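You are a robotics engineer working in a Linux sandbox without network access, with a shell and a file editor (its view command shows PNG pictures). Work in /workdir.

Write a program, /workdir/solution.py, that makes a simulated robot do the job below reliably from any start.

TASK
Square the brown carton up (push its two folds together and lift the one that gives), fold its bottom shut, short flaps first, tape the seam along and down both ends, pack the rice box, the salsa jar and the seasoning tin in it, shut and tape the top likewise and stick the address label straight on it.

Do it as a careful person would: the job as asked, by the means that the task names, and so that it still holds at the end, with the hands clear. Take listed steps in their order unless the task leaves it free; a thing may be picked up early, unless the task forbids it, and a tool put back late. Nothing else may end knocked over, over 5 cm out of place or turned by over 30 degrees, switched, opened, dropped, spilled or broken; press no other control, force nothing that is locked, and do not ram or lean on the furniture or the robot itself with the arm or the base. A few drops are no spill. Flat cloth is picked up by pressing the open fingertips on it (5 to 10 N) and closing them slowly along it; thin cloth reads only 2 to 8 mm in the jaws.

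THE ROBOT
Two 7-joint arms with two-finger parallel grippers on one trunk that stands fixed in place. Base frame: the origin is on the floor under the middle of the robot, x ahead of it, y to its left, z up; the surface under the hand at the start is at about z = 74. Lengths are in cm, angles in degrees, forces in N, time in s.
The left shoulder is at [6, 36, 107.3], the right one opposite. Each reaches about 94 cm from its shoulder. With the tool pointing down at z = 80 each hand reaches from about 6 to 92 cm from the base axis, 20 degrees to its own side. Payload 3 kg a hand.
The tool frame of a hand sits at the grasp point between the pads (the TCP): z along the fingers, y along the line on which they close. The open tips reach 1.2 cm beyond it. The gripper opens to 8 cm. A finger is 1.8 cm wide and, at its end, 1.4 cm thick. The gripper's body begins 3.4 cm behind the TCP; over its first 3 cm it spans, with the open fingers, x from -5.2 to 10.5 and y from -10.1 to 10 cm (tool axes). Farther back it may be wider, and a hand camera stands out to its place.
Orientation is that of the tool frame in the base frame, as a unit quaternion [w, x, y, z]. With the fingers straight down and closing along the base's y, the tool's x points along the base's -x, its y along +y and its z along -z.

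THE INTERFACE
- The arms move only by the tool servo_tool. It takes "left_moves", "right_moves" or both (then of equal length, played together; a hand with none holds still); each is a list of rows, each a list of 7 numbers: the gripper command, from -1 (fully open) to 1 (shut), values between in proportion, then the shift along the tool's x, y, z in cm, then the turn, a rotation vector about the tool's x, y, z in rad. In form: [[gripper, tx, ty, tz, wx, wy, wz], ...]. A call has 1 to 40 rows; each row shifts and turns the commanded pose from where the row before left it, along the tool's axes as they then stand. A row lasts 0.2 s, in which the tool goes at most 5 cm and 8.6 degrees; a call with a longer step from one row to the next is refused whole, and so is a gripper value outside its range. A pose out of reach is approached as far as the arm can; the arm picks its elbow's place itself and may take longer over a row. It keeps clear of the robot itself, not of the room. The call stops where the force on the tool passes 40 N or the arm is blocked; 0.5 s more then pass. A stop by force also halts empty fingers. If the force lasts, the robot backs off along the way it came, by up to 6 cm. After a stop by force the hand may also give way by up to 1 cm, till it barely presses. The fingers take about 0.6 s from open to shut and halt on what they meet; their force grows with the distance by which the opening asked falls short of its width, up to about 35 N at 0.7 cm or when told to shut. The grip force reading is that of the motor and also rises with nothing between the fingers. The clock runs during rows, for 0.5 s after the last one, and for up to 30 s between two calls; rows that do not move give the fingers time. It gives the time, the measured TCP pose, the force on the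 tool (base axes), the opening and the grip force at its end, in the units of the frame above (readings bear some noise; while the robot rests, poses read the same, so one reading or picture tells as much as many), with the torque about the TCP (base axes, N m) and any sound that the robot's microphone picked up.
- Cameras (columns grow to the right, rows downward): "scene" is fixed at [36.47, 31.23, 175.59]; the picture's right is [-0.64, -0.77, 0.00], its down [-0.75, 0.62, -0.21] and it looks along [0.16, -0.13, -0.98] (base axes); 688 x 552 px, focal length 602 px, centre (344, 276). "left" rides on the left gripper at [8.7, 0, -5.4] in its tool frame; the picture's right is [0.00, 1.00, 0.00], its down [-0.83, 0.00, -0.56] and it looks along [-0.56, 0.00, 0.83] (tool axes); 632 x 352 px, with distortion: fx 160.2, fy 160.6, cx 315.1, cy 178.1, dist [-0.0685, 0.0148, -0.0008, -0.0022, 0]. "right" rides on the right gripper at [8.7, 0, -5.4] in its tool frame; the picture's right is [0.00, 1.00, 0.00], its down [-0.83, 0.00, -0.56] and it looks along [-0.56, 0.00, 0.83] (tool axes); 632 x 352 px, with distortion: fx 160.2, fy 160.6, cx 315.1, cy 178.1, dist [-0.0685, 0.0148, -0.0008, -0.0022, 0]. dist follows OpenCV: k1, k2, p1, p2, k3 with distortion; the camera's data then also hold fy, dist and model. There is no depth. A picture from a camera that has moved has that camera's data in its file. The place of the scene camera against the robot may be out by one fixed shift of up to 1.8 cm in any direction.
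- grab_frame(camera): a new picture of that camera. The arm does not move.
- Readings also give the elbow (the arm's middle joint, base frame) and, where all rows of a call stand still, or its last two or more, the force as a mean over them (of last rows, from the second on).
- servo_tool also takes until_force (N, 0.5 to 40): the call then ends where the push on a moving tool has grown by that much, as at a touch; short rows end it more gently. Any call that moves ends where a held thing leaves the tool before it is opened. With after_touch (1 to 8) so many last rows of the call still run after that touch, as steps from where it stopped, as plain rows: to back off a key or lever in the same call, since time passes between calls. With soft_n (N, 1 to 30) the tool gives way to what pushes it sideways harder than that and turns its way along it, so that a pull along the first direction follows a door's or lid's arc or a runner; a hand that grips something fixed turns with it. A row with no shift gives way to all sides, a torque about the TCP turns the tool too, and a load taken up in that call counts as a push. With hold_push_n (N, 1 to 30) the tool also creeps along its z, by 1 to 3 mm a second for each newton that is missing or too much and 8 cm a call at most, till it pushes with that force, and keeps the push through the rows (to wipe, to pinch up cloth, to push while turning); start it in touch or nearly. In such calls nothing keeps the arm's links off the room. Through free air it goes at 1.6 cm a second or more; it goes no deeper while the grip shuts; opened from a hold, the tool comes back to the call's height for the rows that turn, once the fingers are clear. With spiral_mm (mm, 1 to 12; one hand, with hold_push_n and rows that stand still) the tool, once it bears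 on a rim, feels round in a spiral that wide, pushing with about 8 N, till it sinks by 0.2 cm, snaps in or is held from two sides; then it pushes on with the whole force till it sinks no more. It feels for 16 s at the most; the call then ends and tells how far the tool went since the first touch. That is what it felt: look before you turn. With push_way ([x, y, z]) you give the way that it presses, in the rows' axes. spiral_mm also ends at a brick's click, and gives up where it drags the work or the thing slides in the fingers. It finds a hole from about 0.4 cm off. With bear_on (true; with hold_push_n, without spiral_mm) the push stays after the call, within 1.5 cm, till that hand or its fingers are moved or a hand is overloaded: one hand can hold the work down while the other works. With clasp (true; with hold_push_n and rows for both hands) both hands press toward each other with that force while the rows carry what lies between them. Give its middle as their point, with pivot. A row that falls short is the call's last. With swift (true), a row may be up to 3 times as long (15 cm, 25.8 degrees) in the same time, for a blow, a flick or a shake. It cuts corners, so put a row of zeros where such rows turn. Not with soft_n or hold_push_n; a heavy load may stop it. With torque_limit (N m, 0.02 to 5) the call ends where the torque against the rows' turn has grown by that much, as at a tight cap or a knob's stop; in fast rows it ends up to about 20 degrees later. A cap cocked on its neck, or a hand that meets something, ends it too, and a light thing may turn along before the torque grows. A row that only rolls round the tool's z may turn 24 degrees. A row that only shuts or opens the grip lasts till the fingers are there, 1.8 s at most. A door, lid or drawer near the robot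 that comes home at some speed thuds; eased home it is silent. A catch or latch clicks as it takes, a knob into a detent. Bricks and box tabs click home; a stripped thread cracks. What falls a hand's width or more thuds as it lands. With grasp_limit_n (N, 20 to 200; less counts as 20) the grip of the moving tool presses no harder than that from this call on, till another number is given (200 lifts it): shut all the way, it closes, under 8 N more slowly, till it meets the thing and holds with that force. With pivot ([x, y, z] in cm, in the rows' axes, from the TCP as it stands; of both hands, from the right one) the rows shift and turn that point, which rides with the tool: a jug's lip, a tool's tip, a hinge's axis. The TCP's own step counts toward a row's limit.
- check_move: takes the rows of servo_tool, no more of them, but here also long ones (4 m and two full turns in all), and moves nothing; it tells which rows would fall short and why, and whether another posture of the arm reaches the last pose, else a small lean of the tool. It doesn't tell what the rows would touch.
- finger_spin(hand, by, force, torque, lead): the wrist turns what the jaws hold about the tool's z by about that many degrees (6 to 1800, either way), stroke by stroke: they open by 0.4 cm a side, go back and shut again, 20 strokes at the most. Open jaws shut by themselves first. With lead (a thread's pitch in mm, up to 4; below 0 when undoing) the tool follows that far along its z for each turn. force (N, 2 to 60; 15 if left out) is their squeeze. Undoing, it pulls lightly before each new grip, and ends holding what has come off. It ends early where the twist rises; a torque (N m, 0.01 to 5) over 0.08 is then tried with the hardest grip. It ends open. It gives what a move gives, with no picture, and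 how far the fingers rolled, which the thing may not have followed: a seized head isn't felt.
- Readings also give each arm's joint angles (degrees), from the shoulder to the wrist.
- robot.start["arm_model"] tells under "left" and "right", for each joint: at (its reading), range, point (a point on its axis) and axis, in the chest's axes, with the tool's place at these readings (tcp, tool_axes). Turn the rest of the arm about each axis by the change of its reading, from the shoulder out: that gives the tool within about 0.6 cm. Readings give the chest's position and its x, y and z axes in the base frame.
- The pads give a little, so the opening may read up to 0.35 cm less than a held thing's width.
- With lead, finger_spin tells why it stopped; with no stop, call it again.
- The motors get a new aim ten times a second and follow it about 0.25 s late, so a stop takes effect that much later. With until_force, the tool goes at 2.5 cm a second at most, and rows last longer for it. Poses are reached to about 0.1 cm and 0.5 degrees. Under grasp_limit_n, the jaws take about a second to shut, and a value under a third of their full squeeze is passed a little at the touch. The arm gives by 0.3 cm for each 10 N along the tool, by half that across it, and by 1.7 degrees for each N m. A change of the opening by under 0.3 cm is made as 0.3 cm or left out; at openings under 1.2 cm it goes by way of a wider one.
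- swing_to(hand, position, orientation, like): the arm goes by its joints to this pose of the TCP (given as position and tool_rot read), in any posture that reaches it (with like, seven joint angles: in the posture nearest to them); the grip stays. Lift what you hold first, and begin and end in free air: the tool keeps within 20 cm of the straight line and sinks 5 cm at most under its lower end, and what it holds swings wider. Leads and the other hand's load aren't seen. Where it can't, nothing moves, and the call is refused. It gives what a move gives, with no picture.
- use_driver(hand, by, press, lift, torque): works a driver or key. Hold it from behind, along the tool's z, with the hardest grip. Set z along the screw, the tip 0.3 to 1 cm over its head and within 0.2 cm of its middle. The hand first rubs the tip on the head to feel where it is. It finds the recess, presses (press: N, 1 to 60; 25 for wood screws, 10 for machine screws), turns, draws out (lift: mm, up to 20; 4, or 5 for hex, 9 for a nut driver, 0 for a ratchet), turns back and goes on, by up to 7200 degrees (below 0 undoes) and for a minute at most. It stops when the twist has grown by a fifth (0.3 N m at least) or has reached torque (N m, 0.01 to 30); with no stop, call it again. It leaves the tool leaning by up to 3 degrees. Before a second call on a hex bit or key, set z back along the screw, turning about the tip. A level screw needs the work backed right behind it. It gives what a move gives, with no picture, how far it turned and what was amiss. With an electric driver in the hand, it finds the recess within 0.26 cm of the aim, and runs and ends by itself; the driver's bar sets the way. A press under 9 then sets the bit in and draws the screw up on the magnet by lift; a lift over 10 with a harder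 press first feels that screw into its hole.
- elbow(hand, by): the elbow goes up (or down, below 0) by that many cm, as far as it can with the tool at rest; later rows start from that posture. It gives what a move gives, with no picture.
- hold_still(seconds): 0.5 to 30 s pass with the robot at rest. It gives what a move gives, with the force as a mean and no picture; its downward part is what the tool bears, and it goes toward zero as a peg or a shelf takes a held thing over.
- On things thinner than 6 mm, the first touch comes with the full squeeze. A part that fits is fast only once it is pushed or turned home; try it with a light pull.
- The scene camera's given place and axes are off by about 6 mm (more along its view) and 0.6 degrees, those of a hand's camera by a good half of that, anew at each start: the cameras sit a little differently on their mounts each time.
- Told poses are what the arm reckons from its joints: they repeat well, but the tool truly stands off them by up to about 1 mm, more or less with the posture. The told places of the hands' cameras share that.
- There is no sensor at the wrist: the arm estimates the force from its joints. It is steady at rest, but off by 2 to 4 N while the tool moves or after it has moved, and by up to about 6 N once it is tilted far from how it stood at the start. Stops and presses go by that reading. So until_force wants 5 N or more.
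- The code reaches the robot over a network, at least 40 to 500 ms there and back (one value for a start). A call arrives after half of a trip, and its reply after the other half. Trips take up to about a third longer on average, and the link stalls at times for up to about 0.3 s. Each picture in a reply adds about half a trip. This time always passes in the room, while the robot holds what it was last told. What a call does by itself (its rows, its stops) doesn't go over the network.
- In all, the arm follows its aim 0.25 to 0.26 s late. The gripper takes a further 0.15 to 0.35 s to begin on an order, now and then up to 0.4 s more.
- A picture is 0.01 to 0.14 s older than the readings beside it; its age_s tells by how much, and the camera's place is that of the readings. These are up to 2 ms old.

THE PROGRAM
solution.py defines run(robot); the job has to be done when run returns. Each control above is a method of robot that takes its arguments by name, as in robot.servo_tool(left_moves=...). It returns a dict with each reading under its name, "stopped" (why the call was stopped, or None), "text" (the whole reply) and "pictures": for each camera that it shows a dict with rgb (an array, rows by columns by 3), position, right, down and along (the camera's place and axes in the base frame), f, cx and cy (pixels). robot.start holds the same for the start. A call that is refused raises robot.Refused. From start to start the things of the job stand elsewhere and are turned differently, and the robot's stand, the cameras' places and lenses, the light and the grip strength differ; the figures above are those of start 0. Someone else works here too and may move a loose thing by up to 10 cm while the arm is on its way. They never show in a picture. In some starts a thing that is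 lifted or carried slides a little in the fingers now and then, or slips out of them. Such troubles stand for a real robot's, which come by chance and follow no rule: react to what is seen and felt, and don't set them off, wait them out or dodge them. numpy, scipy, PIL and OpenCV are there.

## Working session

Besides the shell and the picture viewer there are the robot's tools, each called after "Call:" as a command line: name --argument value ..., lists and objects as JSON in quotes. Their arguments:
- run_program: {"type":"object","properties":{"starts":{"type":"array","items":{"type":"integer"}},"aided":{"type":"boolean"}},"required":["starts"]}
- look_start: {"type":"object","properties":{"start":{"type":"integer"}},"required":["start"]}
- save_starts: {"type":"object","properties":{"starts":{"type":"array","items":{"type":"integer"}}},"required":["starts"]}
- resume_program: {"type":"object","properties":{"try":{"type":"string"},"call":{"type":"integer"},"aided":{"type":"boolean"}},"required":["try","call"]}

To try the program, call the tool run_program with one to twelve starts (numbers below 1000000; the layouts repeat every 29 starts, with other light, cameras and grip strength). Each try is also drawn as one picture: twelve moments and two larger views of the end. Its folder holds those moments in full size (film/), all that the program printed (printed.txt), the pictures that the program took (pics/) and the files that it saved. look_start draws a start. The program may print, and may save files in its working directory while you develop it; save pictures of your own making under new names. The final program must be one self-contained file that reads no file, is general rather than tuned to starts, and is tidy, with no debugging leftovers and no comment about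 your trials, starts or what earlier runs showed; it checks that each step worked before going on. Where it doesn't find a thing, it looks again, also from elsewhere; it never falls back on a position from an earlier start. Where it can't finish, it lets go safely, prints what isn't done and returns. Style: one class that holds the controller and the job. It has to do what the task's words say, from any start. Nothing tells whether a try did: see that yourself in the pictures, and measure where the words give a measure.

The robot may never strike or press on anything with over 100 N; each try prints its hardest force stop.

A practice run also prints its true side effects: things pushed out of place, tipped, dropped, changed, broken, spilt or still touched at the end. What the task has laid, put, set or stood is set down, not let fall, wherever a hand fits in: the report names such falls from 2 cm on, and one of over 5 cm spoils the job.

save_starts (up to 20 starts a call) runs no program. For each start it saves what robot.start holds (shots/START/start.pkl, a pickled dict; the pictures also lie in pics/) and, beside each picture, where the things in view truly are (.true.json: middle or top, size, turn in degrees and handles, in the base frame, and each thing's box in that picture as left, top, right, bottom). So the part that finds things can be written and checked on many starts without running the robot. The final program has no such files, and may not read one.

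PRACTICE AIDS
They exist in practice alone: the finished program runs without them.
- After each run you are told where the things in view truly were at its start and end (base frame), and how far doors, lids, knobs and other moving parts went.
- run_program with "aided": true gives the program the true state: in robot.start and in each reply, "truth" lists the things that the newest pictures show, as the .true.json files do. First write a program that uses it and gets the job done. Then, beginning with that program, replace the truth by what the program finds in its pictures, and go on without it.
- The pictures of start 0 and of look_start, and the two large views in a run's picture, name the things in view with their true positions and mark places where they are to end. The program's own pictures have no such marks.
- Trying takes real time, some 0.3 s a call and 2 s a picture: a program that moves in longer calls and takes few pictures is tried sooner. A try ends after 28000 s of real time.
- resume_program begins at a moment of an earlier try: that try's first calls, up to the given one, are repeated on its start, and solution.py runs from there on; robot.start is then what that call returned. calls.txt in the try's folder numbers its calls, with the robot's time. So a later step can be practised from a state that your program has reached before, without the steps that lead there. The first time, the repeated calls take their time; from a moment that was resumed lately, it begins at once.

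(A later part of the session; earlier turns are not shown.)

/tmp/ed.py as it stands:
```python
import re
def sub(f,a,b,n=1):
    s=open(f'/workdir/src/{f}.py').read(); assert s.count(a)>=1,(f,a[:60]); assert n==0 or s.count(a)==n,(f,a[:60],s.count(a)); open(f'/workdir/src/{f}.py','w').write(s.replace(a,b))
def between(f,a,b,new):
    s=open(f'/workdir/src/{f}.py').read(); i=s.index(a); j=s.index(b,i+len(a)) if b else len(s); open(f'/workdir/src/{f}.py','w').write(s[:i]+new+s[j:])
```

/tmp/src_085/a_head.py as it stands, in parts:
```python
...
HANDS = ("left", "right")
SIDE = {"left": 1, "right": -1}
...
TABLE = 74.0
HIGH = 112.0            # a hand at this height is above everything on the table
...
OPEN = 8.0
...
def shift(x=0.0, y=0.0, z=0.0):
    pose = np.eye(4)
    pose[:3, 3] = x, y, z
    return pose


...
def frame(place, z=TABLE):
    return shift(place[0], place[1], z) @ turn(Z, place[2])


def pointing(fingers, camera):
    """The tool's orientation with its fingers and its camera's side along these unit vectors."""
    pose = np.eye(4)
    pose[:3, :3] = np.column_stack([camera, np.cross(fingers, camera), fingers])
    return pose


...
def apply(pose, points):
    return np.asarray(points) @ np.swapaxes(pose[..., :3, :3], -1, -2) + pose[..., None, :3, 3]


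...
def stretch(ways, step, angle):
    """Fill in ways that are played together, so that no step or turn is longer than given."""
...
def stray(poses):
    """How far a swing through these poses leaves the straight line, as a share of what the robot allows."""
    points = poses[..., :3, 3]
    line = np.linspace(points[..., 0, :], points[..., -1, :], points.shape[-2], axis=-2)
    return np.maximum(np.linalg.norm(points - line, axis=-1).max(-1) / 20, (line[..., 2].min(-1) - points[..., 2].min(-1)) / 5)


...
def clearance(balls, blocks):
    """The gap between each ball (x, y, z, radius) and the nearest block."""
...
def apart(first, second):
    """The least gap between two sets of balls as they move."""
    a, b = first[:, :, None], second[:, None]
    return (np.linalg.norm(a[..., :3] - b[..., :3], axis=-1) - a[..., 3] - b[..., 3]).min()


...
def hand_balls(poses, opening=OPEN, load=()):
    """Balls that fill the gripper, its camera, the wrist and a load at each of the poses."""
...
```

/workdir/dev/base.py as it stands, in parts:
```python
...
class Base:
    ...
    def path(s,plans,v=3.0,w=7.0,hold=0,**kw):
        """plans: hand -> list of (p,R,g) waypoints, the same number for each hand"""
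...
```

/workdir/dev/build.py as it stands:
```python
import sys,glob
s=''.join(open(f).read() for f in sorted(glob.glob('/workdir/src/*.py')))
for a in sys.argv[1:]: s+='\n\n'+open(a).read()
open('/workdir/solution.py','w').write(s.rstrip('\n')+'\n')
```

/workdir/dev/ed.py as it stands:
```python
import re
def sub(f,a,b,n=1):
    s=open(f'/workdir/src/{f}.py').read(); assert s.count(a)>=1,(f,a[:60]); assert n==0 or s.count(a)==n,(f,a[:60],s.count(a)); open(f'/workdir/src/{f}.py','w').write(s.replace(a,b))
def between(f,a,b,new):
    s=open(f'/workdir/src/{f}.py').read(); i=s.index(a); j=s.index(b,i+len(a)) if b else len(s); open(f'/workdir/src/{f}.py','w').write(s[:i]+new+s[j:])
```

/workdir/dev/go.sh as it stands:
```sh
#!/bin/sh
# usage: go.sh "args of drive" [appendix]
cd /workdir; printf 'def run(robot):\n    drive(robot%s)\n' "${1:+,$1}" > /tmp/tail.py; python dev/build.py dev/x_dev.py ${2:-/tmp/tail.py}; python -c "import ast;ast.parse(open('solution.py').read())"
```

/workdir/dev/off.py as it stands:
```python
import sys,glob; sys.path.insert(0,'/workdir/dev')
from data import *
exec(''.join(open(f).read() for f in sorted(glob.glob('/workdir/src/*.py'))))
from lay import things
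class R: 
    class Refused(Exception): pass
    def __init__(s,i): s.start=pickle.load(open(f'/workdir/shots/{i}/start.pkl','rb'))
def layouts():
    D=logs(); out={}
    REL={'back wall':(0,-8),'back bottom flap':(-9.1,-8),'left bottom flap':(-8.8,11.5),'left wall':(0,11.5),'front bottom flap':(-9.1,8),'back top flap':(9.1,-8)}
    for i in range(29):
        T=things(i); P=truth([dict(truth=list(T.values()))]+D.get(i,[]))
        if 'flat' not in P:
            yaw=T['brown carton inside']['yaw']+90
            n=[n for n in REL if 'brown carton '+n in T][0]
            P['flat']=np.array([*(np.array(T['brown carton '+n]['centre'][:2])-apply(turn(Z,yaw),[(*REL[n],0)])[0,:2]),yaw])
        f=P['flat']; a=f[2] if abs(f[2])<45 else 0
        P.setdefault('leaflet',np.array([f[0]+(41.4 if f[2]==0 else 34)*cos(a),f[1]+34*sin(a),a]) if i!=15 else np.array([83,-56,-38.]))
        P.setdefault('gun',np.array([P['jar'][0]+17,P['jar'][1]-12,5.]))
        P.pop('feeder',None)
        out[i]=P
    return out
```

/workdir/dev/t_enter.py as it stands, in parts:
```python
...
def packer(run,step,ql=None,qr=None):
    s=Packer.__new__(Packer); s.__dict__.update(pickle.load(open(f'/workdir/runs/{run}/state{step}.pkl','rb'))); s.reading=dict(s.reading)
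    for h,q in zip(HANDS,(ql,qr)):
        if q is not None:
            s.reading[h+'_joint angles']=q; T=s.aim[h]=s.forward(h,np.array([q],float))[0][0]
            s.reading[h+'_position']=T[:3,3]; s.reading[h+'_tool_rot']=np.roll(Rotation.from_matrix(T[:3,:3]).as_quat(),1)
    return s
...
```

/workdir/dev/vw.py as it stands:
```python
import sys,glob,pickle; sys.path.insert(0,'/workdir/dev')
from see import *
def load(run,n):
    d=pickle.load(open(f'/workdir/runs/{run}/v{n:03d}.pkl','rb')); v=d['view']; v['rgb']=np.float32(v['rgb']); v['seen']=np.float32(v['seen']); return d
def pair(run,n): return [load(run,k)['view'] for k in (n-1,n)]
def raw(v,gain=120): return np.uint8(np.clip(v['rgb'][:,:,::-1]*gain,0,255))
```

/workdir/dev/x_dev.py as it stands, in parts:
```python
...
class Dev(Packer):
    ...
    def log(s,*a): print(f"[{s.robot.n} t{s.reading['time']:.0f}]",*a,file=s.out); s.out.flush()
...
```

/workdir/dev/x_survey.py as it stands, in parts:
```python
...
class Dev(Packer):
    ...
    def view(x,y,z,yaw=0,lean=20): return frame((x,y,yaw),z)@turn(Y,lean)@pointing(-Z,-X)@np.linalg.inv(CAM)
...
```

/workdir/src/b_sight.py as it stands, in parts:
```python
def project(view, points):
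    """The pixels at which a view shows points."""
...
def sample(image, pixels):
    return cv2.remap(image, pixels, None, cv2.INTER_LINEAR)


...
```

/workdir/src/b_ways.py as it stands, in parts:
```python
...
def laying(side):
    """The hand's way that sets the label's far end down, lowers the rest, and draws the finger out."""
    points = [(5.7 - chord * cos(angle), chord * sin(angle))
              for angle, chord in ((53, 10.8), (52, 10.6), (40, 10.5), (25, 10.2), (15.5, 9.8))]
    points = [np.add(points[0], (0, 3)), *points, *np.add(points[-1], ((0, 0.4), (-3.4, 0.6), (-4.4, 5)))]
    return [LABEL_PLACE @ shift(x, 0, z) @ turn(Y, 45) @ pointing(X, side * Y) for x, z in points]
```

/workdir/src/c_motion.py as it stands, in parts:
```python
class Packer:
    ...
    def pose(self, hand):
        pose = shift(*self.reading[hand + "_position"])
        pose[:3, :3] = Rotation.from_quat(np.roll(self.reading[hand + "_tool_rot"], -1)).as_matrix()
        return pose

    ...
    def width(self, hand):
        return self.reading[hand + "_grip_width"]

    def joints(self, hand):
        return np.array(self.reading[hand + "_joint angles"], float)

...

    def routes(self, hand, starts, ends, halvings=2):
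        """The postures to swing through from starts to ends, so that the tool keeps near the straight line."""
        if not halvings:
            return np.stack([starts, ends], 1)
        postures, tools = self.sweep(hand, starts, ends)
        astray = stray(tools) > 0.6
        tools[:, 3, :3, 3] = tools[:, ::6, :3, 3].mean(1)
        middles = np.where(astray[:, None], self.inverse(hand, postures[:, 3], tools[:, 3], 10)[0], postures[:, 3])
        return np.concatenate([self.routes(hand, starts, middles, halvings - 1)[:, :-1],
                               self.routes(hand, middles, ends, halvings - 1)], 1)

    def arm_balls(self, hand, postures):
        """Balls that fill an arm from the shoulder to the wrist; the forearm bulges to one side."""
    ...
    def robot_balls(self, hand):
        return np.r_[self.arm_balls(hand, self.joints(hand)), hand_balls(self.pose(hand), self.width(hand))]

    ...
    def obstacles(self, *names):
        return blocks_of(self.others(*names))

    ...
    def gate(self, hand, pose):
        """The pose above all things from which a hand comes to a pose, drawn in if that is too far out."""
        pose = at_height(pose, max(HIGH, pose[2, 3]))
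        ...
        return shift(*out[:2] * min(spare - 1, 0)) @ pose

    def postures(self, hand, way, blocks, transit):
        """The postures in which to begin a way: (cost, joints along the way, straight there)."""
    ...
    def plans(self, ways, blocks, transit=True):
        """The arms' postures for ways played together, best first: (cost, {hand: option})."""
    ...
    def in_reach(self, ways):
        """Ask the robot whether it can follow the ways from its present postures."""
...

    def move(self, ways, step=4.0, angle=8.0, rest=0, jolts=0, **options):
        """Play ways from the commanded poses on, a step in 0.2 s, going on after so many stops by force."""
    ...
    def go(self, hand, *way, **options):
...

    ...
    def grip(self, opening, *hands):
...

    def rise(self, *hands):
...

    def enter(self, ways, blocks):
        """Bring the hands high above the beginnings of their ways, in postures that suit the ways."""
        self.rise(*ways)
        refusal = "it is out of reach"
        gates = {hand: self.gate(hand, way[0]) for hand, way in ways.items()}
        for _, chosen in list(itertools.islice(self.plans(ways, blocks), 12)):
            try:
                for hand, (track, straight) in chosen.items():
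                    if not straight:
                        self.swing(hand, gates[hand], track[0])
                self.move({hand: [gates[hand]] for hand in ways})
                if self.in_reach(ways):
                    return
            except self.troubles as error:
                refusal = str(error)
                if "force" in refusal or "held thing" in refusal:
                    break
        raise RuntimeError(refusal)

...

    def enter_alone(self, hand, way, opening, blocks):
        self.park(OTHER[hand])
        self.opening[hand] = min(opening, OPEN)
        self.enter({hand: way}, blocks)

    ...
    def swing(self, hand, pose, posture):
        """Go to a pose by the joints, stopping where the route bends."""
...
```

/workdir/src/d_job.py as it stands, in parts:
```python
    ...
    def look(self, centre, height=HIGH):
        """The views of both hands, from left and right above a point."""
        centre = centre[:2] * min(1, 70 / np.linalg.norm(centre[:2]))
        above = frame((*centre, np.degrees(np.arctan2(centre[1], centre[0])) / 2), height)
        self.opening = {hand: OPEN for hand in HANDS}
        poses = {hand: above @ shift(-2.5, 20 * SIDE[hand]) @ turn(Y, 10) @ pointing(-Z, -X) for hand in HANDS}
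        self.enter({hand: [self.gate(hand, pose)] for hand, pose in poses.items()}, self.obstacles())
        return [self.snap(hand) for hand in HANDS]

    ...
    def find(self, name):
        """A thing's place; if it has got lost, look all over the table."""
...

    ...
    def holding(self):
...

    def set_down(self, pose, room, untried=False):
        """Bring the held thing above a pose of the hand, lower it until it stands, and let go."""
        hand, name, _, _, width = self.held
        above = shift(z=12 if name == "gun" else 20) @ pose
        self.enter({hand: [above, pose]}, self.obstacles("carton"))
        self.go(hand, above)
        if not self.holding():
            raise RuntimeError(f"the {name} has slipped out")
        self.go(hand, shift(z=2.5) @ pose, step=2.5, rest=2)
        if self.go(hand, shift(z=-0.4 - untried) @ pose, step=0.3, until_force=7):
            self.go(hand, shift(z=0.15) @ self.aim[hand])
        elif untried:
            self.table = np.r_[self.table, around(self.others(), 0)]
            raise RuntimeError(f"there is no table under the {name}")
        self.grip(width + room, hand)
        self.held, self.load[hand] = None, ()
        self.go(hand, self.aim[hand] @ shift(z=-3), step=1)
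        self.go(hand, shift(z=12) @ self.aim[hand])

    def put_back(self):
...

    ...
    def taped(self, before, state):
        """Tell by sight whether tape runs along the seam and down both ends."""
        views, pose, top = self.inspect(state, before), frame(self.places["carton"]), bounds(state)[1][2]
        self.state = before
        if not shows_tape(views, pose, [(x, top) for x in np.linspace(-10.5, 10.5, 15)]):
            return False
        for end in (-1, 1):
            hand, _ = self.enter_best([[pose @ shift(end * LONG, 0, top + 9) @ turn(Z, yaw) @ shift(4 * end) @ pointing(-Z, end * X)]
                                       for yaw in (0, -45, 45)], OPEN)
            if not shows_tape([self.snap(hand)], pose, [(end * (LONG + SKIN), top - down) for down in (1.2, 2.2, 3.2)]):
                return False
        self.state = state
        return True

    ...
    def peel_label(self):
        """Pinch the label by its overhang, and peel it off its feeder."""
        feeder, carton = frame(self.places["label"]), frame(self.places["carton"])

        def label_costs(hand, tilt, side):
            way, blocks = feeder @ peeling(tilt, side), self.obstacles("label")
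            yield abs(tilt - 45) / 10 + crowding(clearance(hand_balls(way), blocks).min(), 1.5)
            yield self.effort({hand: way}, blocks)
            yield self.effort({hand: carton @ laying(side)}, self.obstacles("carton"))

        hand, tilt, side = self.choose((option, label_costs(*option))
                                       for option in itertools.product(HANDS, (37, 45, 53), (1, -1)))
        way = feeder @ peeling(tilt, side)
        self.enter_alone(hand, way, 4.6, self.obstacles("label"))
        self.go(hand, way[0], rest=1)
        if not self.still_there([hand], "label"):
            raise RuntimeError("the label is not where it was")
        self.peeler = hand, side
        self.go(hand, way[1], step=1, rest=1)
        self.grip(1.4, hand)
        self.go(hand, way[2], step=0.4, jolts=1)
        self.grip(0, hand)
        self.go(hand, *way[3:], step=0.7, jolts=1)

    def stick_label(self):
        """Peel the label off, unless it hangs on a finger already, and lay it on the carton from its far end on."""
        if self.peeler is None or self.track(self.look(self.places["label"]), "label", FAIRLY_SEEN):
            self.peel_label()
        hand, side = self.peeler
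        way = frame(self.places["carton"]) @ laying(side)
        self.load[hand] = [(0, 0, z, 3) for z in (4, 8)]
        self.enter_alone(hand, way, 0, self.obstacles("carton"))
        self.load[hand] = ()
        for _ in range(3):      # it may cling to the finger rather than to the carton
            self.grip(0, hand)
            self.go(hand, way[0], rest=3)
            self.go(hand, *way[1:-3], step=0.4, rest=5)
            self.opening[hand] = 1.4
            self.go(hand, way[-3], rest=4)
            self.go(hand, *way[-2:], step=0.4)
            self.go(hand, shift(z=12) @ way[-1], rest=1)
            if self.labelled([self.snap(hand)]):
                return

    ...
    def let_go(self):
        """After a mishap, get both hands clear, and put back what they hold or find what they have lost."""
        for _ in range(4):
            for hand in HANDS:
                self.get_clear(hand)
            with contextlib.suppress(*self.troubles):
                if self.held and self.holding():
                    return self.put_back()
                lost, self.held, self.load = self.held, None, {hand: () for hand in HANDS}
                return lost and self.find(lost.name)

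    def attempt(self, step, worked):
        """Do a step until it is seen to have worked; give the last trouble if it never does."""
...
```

View /tmp/m.png

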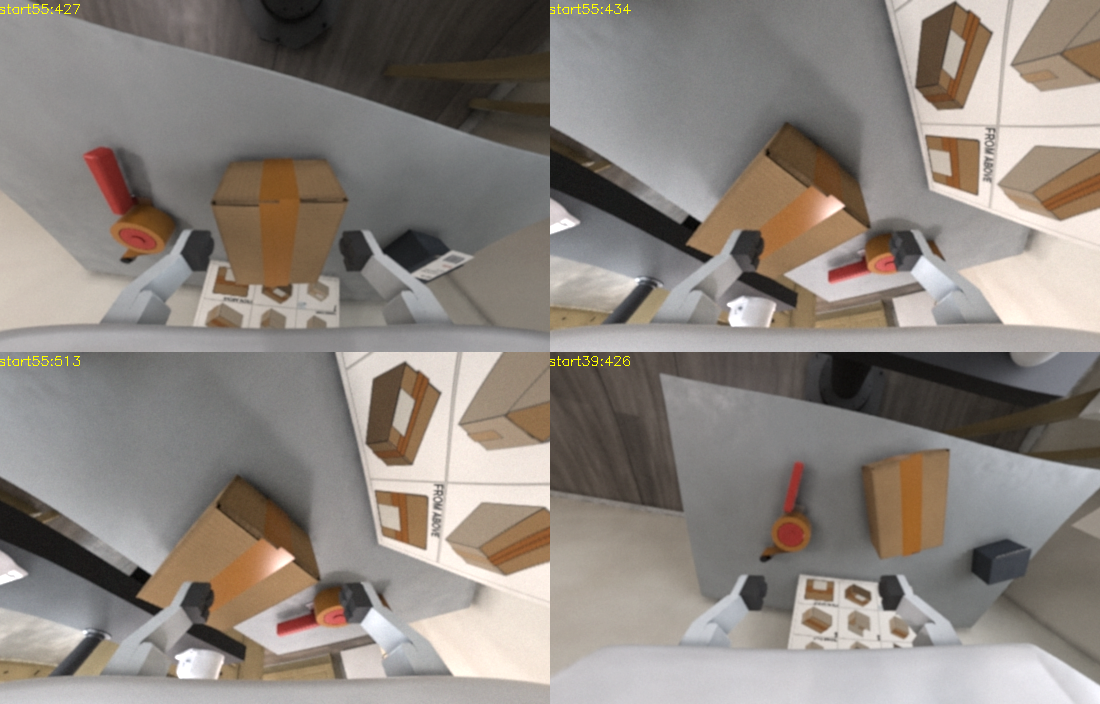

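```bash
cd /workdir; cat > /tmp/a.py <<'E'
from vw import *
import re,os
np.set_printoptions(precision=2,suppress=True,linewidth=170)
def tints(view,pose,line):
    points = np.array([apply(pose, [(x, y, z) for y in (-1.2, -0.6, 0.6, 1.2, -5.5, -4.5, 4.5, 5.5)]) for x, z in line])
    rgb = sample(view["rgb"], project(view, points)) + 0.02
    tint = np.log(rgb[..., 0] / rgb[..., 2])
    return np.median(tint[:, :4], 1) - np.median(tint[:, 4:], 1)
R=[]
for f in sorted(glob.glob('/workdir/runs/0[78][0-9]_*/log.txt')):
    run=f.split('/')[-2]
    for m in re.finditer(r'\[(\d+) t\d+\]\s+tape\? \[\s*(-?11.8)\s+([\d.]+)\] (\w+)',open(f).read()):
        n=int(m[1])
        if not os.path.exists(f'/workdir/runs/{run}/v{n:03d}.pkl'): continue
        d=load(run,n); x=float(m[2]); top=float(m[3])+1.2
        t=tints(d['view'],frame(d['places']['carton']),[(x,top-k) for k in (1.2,1.7,2.2,2.7,3.2,3.7,4.2,5,6)])
        R.append((min(t[[0,2,4]]),run,n,x,round(top),t))
R.sort(key=lambda r:r[0]); print(len(R))
for r in R[:26]: print(*r[1:])
print(np.median([r[-1] for r in R],0))
E
dev/py /tmp/a.py
```

```text
195
077_start15 439 -11.8 18 [-0.03  0.01  0.01 -0.01  0.01  0.    0.01 -0.01  0.02]
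070_start10 309 -11.8 18 [ 0.02  0.02 -0.01 -0.02 -0.02 -0.   -0.    0.   -0.01]
070_start10 383 -11.8 18 [-0.01  0.    0.01  0.03 -0.02 -0.02 -0.02 -0.01 -0.02]
077_start15 169 -11.8 18 [-0.01  0.   -0.   -0.   -0.01 -0.    0.01  0.02 -0.02]
070_start10 235 -11.8 18 [-0.01  0.    0.    0.01  0.02 -0.01 -0.   -0.01 -0.04]
070_start10 163 -11.8 18 [ 0.01 -0.01 -0.01 -0.01  0.02 -0.03 -0.01 -0.   -0.01]
077_start15 355 -11.8 18 [-0.01 -0.01  0.03  0.01  0.02 -0.01 -0.02  0.01 -0.02]
077_start15 279 -11.8 18 [ 0.01  0.01  0.02  0.01  0.    0.01 -0.02  0.01 -0.  ]
079_start44 153 -11.8 18 [ 0.63  0.27  0.04  0.02  0.   -0.   -0.01  0.01 -0.01]
086_start55 434 11.8 11 [0.04 0.37 0.37 0.4  0.36 0.32 0.3  0.27 0.36]
086_start55 513 11.8 11 [0.05 0.34 0.39 0.37 0.4  0.34 0.33 0.29 0.38]
077_start8 652 11.8 10 [0.24 0.22 0.18 0.15 0.14 0.15 0.17 0.19 0.12]
077_start8 564 11.8 10 [0.26 0.23 0.19 0.17 0.17 0.18 0.18 0.18 0.11]
077_start8 480 11.8 10 [0.28 0.23 0.2  0.19 0.17 0.2  0.21 0.17 0.12]
077_start6 202 11.8 18 [0.28 0.23 0.18 0.24 0.17 0.08 0.01 0.02 0.  ]
077_start8 740 11.8 10 [0.23 0.2  0.18 0.15 0.17 0.17 0.15 0.2  0.16]
086_start33 198 11.8 18 [ 0.36  0.38  0.31  0.28  0.19  0.26  0.23  0.03 -0.01]
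086_start52 433 11.8 11 [0.22 0.45 0.43 0.38 0.39 0.37 0.37 0.25 0.28]
077_start4 426 -11.8 10 [0.74 0.74 0.74 0.7  0.23 0.4  0.7  0.69 0.63]
086_start37 169 11.8 18 [0.24 0.52 0.51 0.43 0.38 0.38 0.27 0.18 0.08]
077_start8 242 11.8 18 [0.33 0.3  0.28 0.28 0.24 0.2  0.2  0.13 0.04]
085_start56 424 11.8 11 [0.24 0.3  0.36 0.31 0.32 0.24 0.26 0.27 0.29]
077_start7 210 11.8 18 [0.29 0.33 0.27 0.26 0.24 0.26 0.18 0.25 0.16]
086_start35 186 11.8 18 [0.27 0.29 0.26 0.3  0.25 0.23 0.22 0.24 0.16]
086_start53 468 11.8 11 [0.36 0.34 0.32 0.29 0.25 0.25 0.24 0.17 0.31]
086_start37 418 11.8 11 [0.28 0.31 0.3  0.34 0.25 0.24 0.24 0.17 0.26]
[0.6  0.55 0.54 0.49 0.48 0.45 0.47 0.42 0.31]
```

```bash
cd /workdir; cat > /tmp/a.py <<'E'
from t_enter import *
np.set_printoptions(precision=1,suppress=True,linewidth=170)
s=packer('086_start39',15,[-131,39,112,137,-84,35,-26],[-22,-47,8,147,6,79,-18]); h='left'
s.load[h]=[(0, 0, z, 3) for z in (4, 8)]
way=frame(s.places['carton'])@laying(1); B=s.obstacles('carton')
W=stretch({h:[s.gate(h,way[0]),*way]},6,14)[h]
for tr in (False,True): print(tr,[(round(c,1),k[0].round().astype(int).tolist(),st) for c,k,st in s.postures(h,W,B,tr)[:5]])
print([round(c,1) for c,_ in s.plans({h:way},B)])
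for c,k,st in s.postures(h,W,B,True)[:3]:
    print(apart(s.arm_balls(h,k)[:,2:],s.robot_balls('right')[None]))
E
dev/py /tmp/a.py
```

```text
False [(np.float64(0.8), [-38, -81, 65, 155, 56, 48, -79], False), (np.float64(1.0), [-40, -85, 66, 154, 60, 51, -81], False), (np.float64(2.0), [-43, -90, 66, 154, 64, 56, -84], False), (np.float64(4.6), [-27, -63, 59, 158, 32, 34, -62], False), (np.float64(4.7), [156, 60, -124, 158, 24, 32, -57], False)]
True []
[]
```

```bash
cd /workdir; cat > /tmp/a.py <<'E'
from t_enter import *
np.set_printoptions(precision=1,suppress=True,linewidth=170)
s=packer('086_start39',15,[-131,39,112,137,-84,35,-26],[-22,-47,8,147,6,79,-18]); h='left'
s.load[h]=[(0, 0, z, 3) for z in (4, 8)]
way=frame(s.places['carton'])@laying(1); B=s.obstacles('carton')
W=stretch({h:[s.gate(h,way[0]),*way]},6,14)[h]
def show(s,seeds,hv=2):
    now=s.joints(h)[None]
    routes = s.routes(h, now + 0 * seeds, seeds,hv)
    sweep, tools = s.sweep(h, routes[:, :-1], routes[:, 1:])
    balls = np.concatenate([hand_balls(tools, OPEN, s.load[h]), s.arm_balls(h, sweep)[..., 4:, :]], -2)
    print('clear',clearance(balls, s.obstacles()).min((1,2,3)),'low',(balls[..., 2] - balls[..., 3] - TABLE - 8).min((1, 2, 3)),'stray',stray(tools).max(1))
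    print(routes[0].round().astype(int).tolist(), tools[0,:,0,:3,3].round().tolist())
P=s.postures(h,W,B,False); seeds=np.array([k[0] for c,k,_ in P[:8]])
show(s,seeds); show(s,seeds,3)
pw=stretch({h:[shift(36, 42, HIGH + 3) @ pointing(-Z, -X)]*2},6,14)[h]
for c,k,st in s.postures(h,pw,s.obstacles(),True)[:5]:
    t=packer('086_start39',15,k[0],[-22,-47,8,147,6,79,-18]); t.load=s.load
    print(round(c,1),k[0].round(),st,[round(c,1) for c,_,_ in t.postures(h,W,B,True)[:3]])
E
dev/py /tmp/a.py
```

```text
clear [11.9 12.4 13.3  7.   8.9  6.6  6.4  6.2] low [10.3 10.9 11.9  6.5 11.4  6.1  5.9  5.7] stray [2.  1.9 1.7 2.7 1.8 2.7 2.8 2.8]
[[-131, 39, 112, 137, -84, 35, -26], [-117, 24, 121, 125, -51, 80, -47], [-55, -28, 55, 130, -9, 69, -67], [-47, -55, 60, 143, 24, 58, -73], [-38, -81, 65, 155, 56, 48, -79]] [[57.0, 58.0, 112.0], [54.0, 48.0, 112.0], [51.0, 39.0, 112.0], [48.0, 26.0, 111.0]]
clear [14.7 15.1 14.8 10.9 15.5 10.7 10.5 10.3] low [13.9 14.4 15.4 10.4 15.5 10.2 10.   9.8] stray [1.3 1.2 1.1 1.9 0.9 1.9 2.  2. ]
[[-131, 39, 112, 137, -84, 35, -26], [-124, 32, 116, 131, -67, 57, -36], [-117, 24, 121, 125, -51, 80, -47], [-64, -11, 64, 118, -22, 84, -69], [-55, -28, 55, 130, -9, 69, -67], [-51, -41, 58, 136, 8, 64, -70], [-47, -55, 60, 143, 24, 58, -73], [-42, -68, 63, 149, 40, 53, -76], [-38, -81, 65, 155, 56, 48, -79]] [[57.0, 58.0, 112.0], [57.0, 55.0, 112.0], [54.0, 48.0, 112.0], [53.0, 44.0, 112.0], [51.0, 39.0, 112.0], [50.0, 32.0, 111.0], [48.0, 26.0, 111.0], [46.0, 22.0, 111.0]]
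0.5 [-148.   57.  149.  146.  -25.   87.   16.] True [np.float64(4.8), np.float64(5.0), np.float64(6.2)]
1.0 [-145.   58.  148.  146.  -27.   87.   17.] False [np.float64(4.6), np.float64(4.9), np.float64(6.0)]
2.1 [-94. -85.  43. 142.  48. 112. -67.] False [np.float64(1.5), np.float64(1.7), np.float64(2.7)]
2.8 [-156.   53.  154.  147.  -21.   84.   11.] False [np.float64(5.6), np.float64(5.6), np.float64(6.8)]
2.8 [-79. -72.  41. 144.  40. 100. -56.] False [np.float64(1.4), np.float64(1.7), np.float64(2.6)]
```

```bash
cd /workdir; cat > /tmp/e.py <<'E'
from ed import *
between('c_motion','''    def enter(self''','''    def enter_alone(''','''    def enter(self, ways, blocks, detour=True):
        """Bring the hands high above the beginnings of their ways, in postures that suit the ways."""
        self.rise(*ways)
        refusal = "it is out of reach"
        gates = {hand: self.gate(hand, way[0]) for hand, way in ways.items()}
        for _, chosen in list(itertools.islice(self.plans(ways, blocks), 12)):
            try:
                for hand, (track, straight) in chosen.items():
                    if not straight:
                        self.swing(hand, gates[hand], track[0])
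                self.move({hand: [gates[hand]] for hand in ways})
                if self.in_reach(ways):
                    return
            except self.troubles as error:
                refusal = str(error)
                if "force" in refusal or "held thing" in refusal:
                    raise
        if not detour:
            raise RuntimeError(refusal)
        for hand in ways:
            self.park(hand)
        self.enter(ways, blocks, detour=False)

    def park(self, hand):
        self.enter({hand: [shift(36, 42 * SIDE[hand], HIGH + 3) @ pointing(-Z, -X)]}, self.obstacles(), detour=False)

''')
sub('c_motion','''hand_balls(self.pose(hand), self.width(hand))]''','''hand_balls(self.pose(hand), self.width(hand), self.load[hand])]''')
sub('d_job','''        self.opening = {hand: OPEN for hand in HANDS}
        poses = {hand: above''','''        self.opening.update({hand: OPEN for hand in HANDS if not len(self.load[hand])})
        poses = {hand: above''')
sub('d_job','''        self.go(hand, way[2], step=0.4, jolts=1)
        self.grip(0, hand)
''','''        self.go(hand, way[2], step=0.4, jolts=1)
        self.load[hand] = [(0, 0, z, 3) for z in (4, 8)]
        self.grip(0, hand)
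''')
sub('d_job','''        self.load[hand] = [(0, 0, z, 3) for z in (4, 8)]
        self.enter_alone(hand, way, 0, self.obstacles("carton"))
        self.load[hand] = ()
''','''        self.enter_alone(hand, way, 0, self.obstacles("carton"))
''')
sub('d_job','''            self.opening[hand] = 1.4
''','''            self.opening[hand], self.load[hand] = 1.4, ()
''')
sub('d_job','''                if self.held and self.holding():
                    return self.put_back()
                lost, self.held, self.load = self.held, None, {hand: () for hand in HANDS}
                return lost and self.find(lost.name)
''','''                if self.held and self.holding():
                    self.put_back()
                elif self.held:
                    self.find(self.release().name)
                return
''')
sub('d_job','''        self.held, self.load[hand] = None, ()
        self.go(hand, self.aim[hand] @ shift(z=-3), step=1)''','''        self.release()
        self.go(hand, self.aim[hand] @ shift(z=-3), step=1)''')
sub('d_job','''    def set_down(''','''    def release(self):
        """Note that the hand is empty, and give what it held."""
        held, self.held = self.held, None
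        self.load[held.hand] = ()
        return held

    def set_down(''')
sub('d_job','for down in (1.2, 2.2, 3.2)','for down in (2, 2.6, 3.2)')
E
dev/py /tmp/e.py; dev/go.sh "('086_start39',15)"; grep -n "STEP 15" runs/086_start39/log.txt; grep -c . runs/086_start39/log.txt; grep -n "TROUBLE\|IDENT" runs/086_start39/log.txt | cut -c1-120
```

```text
266:[404 t744] STEP 15 lay the label on it
390
123:[185 t358] TROUBLE RuntimeError('the right hand fell short') ['check', 'became', 'inspect', 'inspect', 'look', 'ente
274:[420 t770] TROUBLE RuntimeError('it is out of reach') ['stick_label', 'enter_alone', 'enter']
```

Call:
resume_program --try "086_start39" --call 404 --aided true

```text
start 39: the program ran to its end; ended at 905 s after 134 calls; force stops 0; side effects: none; picture: runs/087_start39/film.png
truly, at the start (base frame, cm): rice box middle [52.1, 49.4, 77.6], turned 105.0 degrees; brown carton inside top [39.8, 28.6, 82.3], turned -97.0 degrees; salsa jar middle [34.5, -4.3, 77.5], turned -113.0 degrees; seasoning tin middle [42.8, 56.9, 77.7], turned 124.0 degrees; address label middle [57.2, 57.5, 81.5], turned -61.0 degrees; brown carton left bottom flap middle [36.0, 32.6, 74.8], turned to 0.0 degrees (shut 90.0, open 0.0); brown carton back top flap middle [51.4, 11.1, 75.1], turned to 0.0 degrees (shut 90.0, open 0.0); brown carton back wall middle [42.4, 12.2, 75.1], turned to 178.0 degrees (shut 90.0, open 0.0); brown carton left wall middle [44.7, 31.6, 74.8], turned to 2.0 degrees (shut 90.0, open 0.0); brown carton front bottom flap middle [35.2, 29.1, 74.2], turned to 0.0 degrees (shut 90.0, open 0.0); brown carton back bottom flap middle [33.3, 13.3, 75.1], turned to 0.0 degrees (shut 90.0, open 0.0); brown carton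 left top flap middle [53.3, 30.5, 74.8], turned to 0.0 degrees (shut 90.0, open 0.0); brown carton front top flap middle [53.3, 27.0, 74.2], turned to 0.0 degrees (shut 90.0, open 0.0); label feeder middle [59.5, 58.7, 77.7], turned -61.0 degrees; red tape gun middle [57.5, -10.6, 76.9], turned -9.0 degrees
truly, at the end (base frame, cm): brown carton middle [43.9, 25.0, 79.2], turned 23.0 degrees; address label middle [46.1, 21.4, 84.5], turned -66.0 degrees; brown carton front top flap middle [45.5, 21.3, 84.3], turned to 90.1 degrees (shut 90.0, open 0.0); brown carton back top flap middle [49.3, 13.9, 84.3], turned to 89.9 degrees (shut 90.0, open 0.0); brown carton left top flap middle [40.4, 14.7, 83.9], turned to 89.8 degrees (shut 90.0, open 0.0); brown carton right top flap middle [54.5, 20.5, 83.9], turned to 89.8 degrees (shut 90.0, open 0.0); brown carton back wall middle [50.9, 10.2, 79.2], turned to 92.2 degrees (shut 90.0, open 0.0); red tape gun middle [57.6, -10.7, 76.9], turned -8.0 degrees; brown carton left wall middle [36.7, 13.0, 79.2], turned to 87.8 degrees (shut 90.0, open 0.0); brown carton right wall middle [58.2, 22.2, 79.2], turned to 87.8 degrees (shut 90.0, open 0.0); label feeder middle [59.5, 58.7, 77.7], turned -61.0 degrees
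truly, parts that move: brown carton left bottom flap turns from 90 (shut) to 0 (open) degrees: 0 at the start, 0 to 161.3 on the way, 89.7 at the end; brown carton back top flap turns from 90 (shut) to 0 (open) degrees: 0 at the start, -42.5 to 90.3 on the way, 89.9 at the end; brown carton back wall turns from 90 (shut) to 0 (open) degrees: 178 at the start, 45 to 178 on the way, 92.2 at the end; brown carton left wall turns from 90 (shut) to 0 (open) degrees: 2 at the start, 2 to 135 on the way, 87.8 at the end; brown carton front bottom flap turns from 90 (shut) to 0 (open) degrees: 0 at the start, 0 to 90.3 on the way, 90 at the end; brown carton back bottom flap turns from 90 (shut) to 0 (open) degrees: 0 at the start, 0 to 90.3 on the way, 90 at the end; brown carton left top flap turns from 90 (shut) to 0 (open) degrees: 0 at the start, -83.6 to 92.8 on the way, 89.8 at the end; brown carton front top flap turns from 90 (shut) to 0 (open) degrees: 0 at the start, -43.2 to 90.3 on the way, 90.1 at the end
all done
15@424:it found no way there; nothing moved | 15@431:notdone
```

```bash
cd /workdir; W=230 dev/lg 087_start39 15 16 | head -40
```

```text
[404 t744] STEP 15 lay the label on it
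[404 t744] chose ['left', 45, 1] 1s
[408 t752] swing left [-148. 48. 128. 152. -83. 39. -25.] off 2.0
[411 t755] mv l [49.7 53.1 86.5] F[0.1 -3.3 -1.8] w4.58
[412 t755] see label [57.2 57.6 28.8] 0.49 moved [0.2 0.3 -0.4] err [0.01, 0.05] -0.2
[413 t757] mv l [52.8 54.8 82.9] F[-0.4 -3.5 -0.7] w4.58
[414 t759] mv l [52.8 54.8 82.9] F[-0.3 -2.7 -0.9] w1.38
[416 t762] mv l [53.5 55.2 83.7] F[1.9 -2.6 -1.2] w0.04
[423 t775] refused left [-106. 26. 116. 119. -10. 121. -2.] [-43. -90. 66. 154. 64. 56. -84.] 2 it found no way there; nothing moved
[423 t775] refused left [-106. 26. 116. 119. -10. 121. -2.] [-38. -81. 65. 155. 56. 48. -79.] 2 it found no way there; nothing moved
[424 t776] refused left [-94. 13. 104. 114. -4. 123. -13.] [-40. -85. 66. 154. 60. 51. -81.] 2 it found no way there; nothing moved
[424 t776] refused left [-94. 13. 104. 114. -4. 123. -13.] [-47. -99. 66. 153. 70. 64. -87.] 2 it found no way there; nothing moved
[424 t776] refused left [-94. 13. 104. 114. -4. 123. -13.] [-31. -68. 62. 157. 40. 37. -68.] 2 it found no way there; nothing moved
[424 t776] TROUBLE RuntimeError('it found no way there; nothing moved') ['stick_label', 'enter_alone', 'enter', 'enter']
 l [40 32.6 113.8] F[0.7 -0.6 0.4] q[-94 13 104 114 -4 123 -13.] | r [36.3 -42.1 114.9] F[0.8 -0.7 0.7] q[-22 -47 8 147 6 79 -18.] gap 50.7 9 9
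[427 t781] swing left [-129. 43. 138. 138. -22. 86. 33.] off 4.0
[431 t784] see top taped [47.3 17.4 23.4] 0.91 moved [0. 0. 0.] [44.1, 25.0, 79.2] yaw 23.0 tilt 90 baB90 baT90 baW92 frB90 frT90 leB90 leT90 leW88 riT90 riW88
[431 t784] stuck label [44.4 22.6 38.2] -0.33 ([40.3, 36.4, 106.8], 10.0, 90, [100.5, 113.1]) [45.7, 21.3, 84.3]
[431 t784] NOT DONE
[436 t791] swing right [24. -53. -26. 147. -20. 84. 11.] off 1.0
[439 t794] refused left [-130. 13. 112. 115. -19. 108. -17.] [-42. -90. 66. 154. 64. 56. -84.] 2 it found no way there; nothing moved
[439 t794] refused left [-130. 13. 112. 115. -19. 108. -17.] [-40. -85. 66. 154. 60. 51. -81.] 2 it found no way there; nothing moved
[439 t794] refused left [-130. 13. 112. 115. -19. 108. -17.] [-38. -81. 65. 155. 56. 48. -79.] 2 it found no way there; nothing moved
[439 t794] refused left [-130. 13. 112. 115. -19. 108. -17.] [-47. -99. 66. 153. 70. 64. -87.] 2 it found no way there; nothing moved
[439 t794] refused left [-130. 13. 112. 115. -19. 108. -17.] [-31. -68. 62. 157. 40. 37. -68.] 2 it found no way there; nothing moved
[439 t794] refused left [-130. 13. 112. 115. -19. 108. -17.] [-27. -63. 59. 158. 32. 34. -62.] 2 it found no way there; nothing moved
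[439 t794] refused left [-130. 13. 112. 115. -19. 108. -17.] [-21. -56. 52. 159. 16. 30. -51.] 2 it found no way there; nothing moved
[439 t794] refused left [-130. 13. 112. 115. -19. 108. -17.] [-17. -52. 47. 159. 5. 29. -43.] 2 it found no way there; nothing moved
[442 t799] refused left [-105. 27. 115. 119. -10. 121. -1.] [-42. -90. 66. 154. 64. 56. -84.] 2 it found no way there; nothing moved
[443 t800] refused left [-103. 7. 112. 114. -2. 123. -18.] [-38. -81. 65. 155. 56. 48. -79.] 2 it found no way there; nothing moved
[447 t806] swing left [-38. -81. 66. 155. 56. 47. -79.] off 4.0
[450 t809] mv l [45. 20.7 112.] F[-1.9 -2.2 -0.5] w0.03
[451 t811] mv l [45. 20.8 96.1] F[0.5 -1.9 -1.9] w0.03
[452 t818] mv l [42.3 19.6 87.1] F[-2.6 -2.9 -1.2] w0.03
[453 t820] mv l [42.3 19.6 87.4] F[-2.4 -2.6 -1.4] w1.43
[455 t826] mv l [38.2 17.8 104.] F[-1. -2.9 0.4] w1.43
[456 t826] stuck label [45.9 21.5 24.4] 0.83 ([46.1, 21.4, 84.5], -66.0, 0, [84.4, 84.6]) [45.5, 21.3, 84.3]
[461 t831] see top taped [47.2 17.3 23.8] 0.65 moved [-0.1 -0. 0.4] [43.9, 25.0, 79.2] yaw 23.0 tilt 90 baB90 baT90 baW92 frB90 frT90 leB90 leT90 leW88 riT90 riW88
[461 t831] stuck label [45.8 21.4 23.8] 0.75 ([46.1, 21.4, 84.5], -66.0, 0, [84.4, 84.6]) [45.5, 21.3, 84.3]
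[461 t831] STEP 16 press the label down
```

```bash
cd /workdir; cat > /tmp/a.py <<'E'
from t_enter import *
np.set_printoptions(precision=1,suppress=True,linewidth=170)
h='left'
for q in ([-131,39,112,137,-84,35,-26],[-148,57,149,146,-25,87,16],[-130,13,112,115,-19,108,-17],[-94,13,104,114,-4,123,-13]):
    s=packer('086_start39',15,q,[-22,-47,8,147,6,79,-18])
    s.load[h]=[(0, 0, z, 3) for z in (4, 8)]
    way=frame(s.places['carton'])@laying(1); B=s.obstacles('carton')
    W=stretch({h:[s.gate(h,way[0]),*way]},6,14)[h]
    P=s.postures(h,W,B,False); seeds=np.array([k[0] for c,k,_ in P[:8]])
    now=s.joints(h)[None]
    for hv in (0,2,3,4,5):
        t=time.time()
        routes = s.routes(h, now + 0 * seeds, seeds,hv)
        sweep, tools = s.sweep(h, routes[:, :-1], routes[:, 1:])
        print(hv,'stray',stray(tools).max(1),'stops',(np.abs(np.diff(routes, 2, axis=1)).max(2) > 0.1).sum(1),'turn',np.abs(np.diff(routes, axis=1)).max(2).sum(1).round(),round(time.time()-t,2))
E
dev/py /tmp/a.py; grep -h refused runs/08[456]*/log.txt | sed 's/  */ /g' | cut -c1-150 | wc -l; grep -c refused runs/08[456]*/log.txt | grep -v ':0'
```

```text
0 stray [3.9 3.9 3.8 4.  9.8 4.  4.  4.1] stops [0 0 0 0 0 0 0 0] turn [140. 144. 148. 116. 287. 110. 114. 120.] 0.0
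2 stray [2.  1.9 1.7 2.7 1.8 2.7 2.8 2.8] stops [2 2 2 2 3 2 2 2] turn [176. 177. 177. 140. 310. 129. 131. 141.] 0.01
3 stray [1.3 1.2 1.1 1.9 0.9 1.9 2.  2. ] stops [3 3 3 3 5 3 3 3] turn [184. 179. 184. 159. 342. 151. 156. 167.] 0.01
4 stray [0.6 0.6 0.4 1.1 0.4 1.2 1.2 1.3] stops [4 4 4 4 6 4 4 4] turn [191. 181. 193. 170. 344. 160. 162. 171.] 0.02
5 stray [0.4 0.  0.  0.4 0.  0.5 0.5 0.5] stops [5 4 4 5 6 5 5 5] turn [191. 181. 193. 176. 344. 169. 177. 190.] 0.04
0 stray [5.2 5.2 5.3 5.1 8.1 5.1 5.1 5.1] stops [0 0 0 0 0 0 0 0] turn [138. 142. 147. 121. 304. 127. 131. 137.] 0.0
2 stray [1.1 1.  0.9 1.6 2.1 1.7 1.8 2. ] stops [2 3 3 2 3 2 2 2] turn [156. 157. 158. 175. 326. 180. 182. 182.] 0.01
3 stray [0.6 0.6 0.6 0.9 0.6 1.  1.  1.1] stops [4 4 4 4 5 3 3 3] turn [175. 158. 167. 176. 336. 180. 184. 185.] 0.01
4 stray [0.2 0.  0.  0.4 0.  0.4 0.5 0.5] stops [5 4 4 5 5 4 4 4] turn [175. 158. 167. 176. 336. 180. 186. 187.] 0.02
5 stray [0. 0. 0. 0. 0. 0. 0. 0.] stops [5 4 4 5 5 4 4 4] turn [175. 158. 167. 176. 336. 180. 186. 187.] 0.03
0 stray [3.3 3.3 3.3 3.1 7.7 2.9 2.8 2.6] stops [0 0 0 0 0 0 0 0] turn [ 94.  98. 103. 103. 286. 109. 113. 119.] 0.0
2 stray [0.5 0.5 0.5 0.6 1.6 0.7 0.7 0.7] stops [3 3 3 2 3 2 2 2] turn [125. 127. 129. 129. 319. 134. 136. 136.] 0.01
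3 stray [0.  0.  0.  0.4 0.4 0.5 0.5 0.5] stops [3 3 3 3 4 3 3 3] turn [125. 127. 129. 129. 319. 140. 141. 140.] 0.01
4 stray [0. 0. 0. 0. 0. 0. 0. 0.] stops [3 3 3 3 4 3 3 3] turn [125. 127. 129. 129. 319. 140. 141. 140.] 0.02
5 stray [0. 0. 0. 0. 0. 0. 0. 0.] stops [3 3 3 3 4 3 3 3] turn [125. 127. 129. 129. 319. 140. 141. 140.] 0.03
0 stray [3.1 3.1 3.1 3.  7.3 2.9 2.7 2.6] stops [0 0 0 0 0 0 0 0] turn [ 94.  98. 103.  89. 250.  93.  94.  93.] 0.0
2 stray [0.3 0.3 0.3 0.3 1.5 0.3 0.4 0.4] stops [3 3 3 3 2 2 2 2] turn [105. 106. 106. 114. 282. 119. 120. 118.] 0.01
3 stray [0.  0.  0.  0.  0.4 0.  0.  0. ] stops [3 3 3 3 4 2 2 2] turn [105. 106. 106. 114. 282. 119. 120. 118.] 0.01
4 stray [0. 0. 0. 0. 0. 0. 0. 0.] stops [3 3 3 3 4 2 2 2] turn [105. 106. 106. 114. 282. 119. 120. 118.] 0.02
5 stray [0. 0. 0. 0. 0. 0. 0. 0.] stops [3 3 3 3 4 2 2 2] turn [105. 106. 106. 114. 282. 119. 120. 118.] 0.03
39
runs/084_start29/log.txt:2
runs/084_start32/log.txt:1
runs/084_start38/log.txt:7
runs/084_start47/log.txt:5
runs/084_start48/log.txt:2
runs/085_start29/log.txt:5
runs/085_start56/log.txt:4
runs/085_start57/log.txt:1
runs/086_start31/log.txt:2
runs/086_start35/log.txt:1
runs/086_start37/log.txt:2
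runs/086_start42/log.txt:2
runs/086_start52/log.txt:5
```

```bash
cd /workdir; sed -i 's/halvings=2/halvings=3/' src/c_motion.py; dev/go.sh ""
```

```text
(no output)
```

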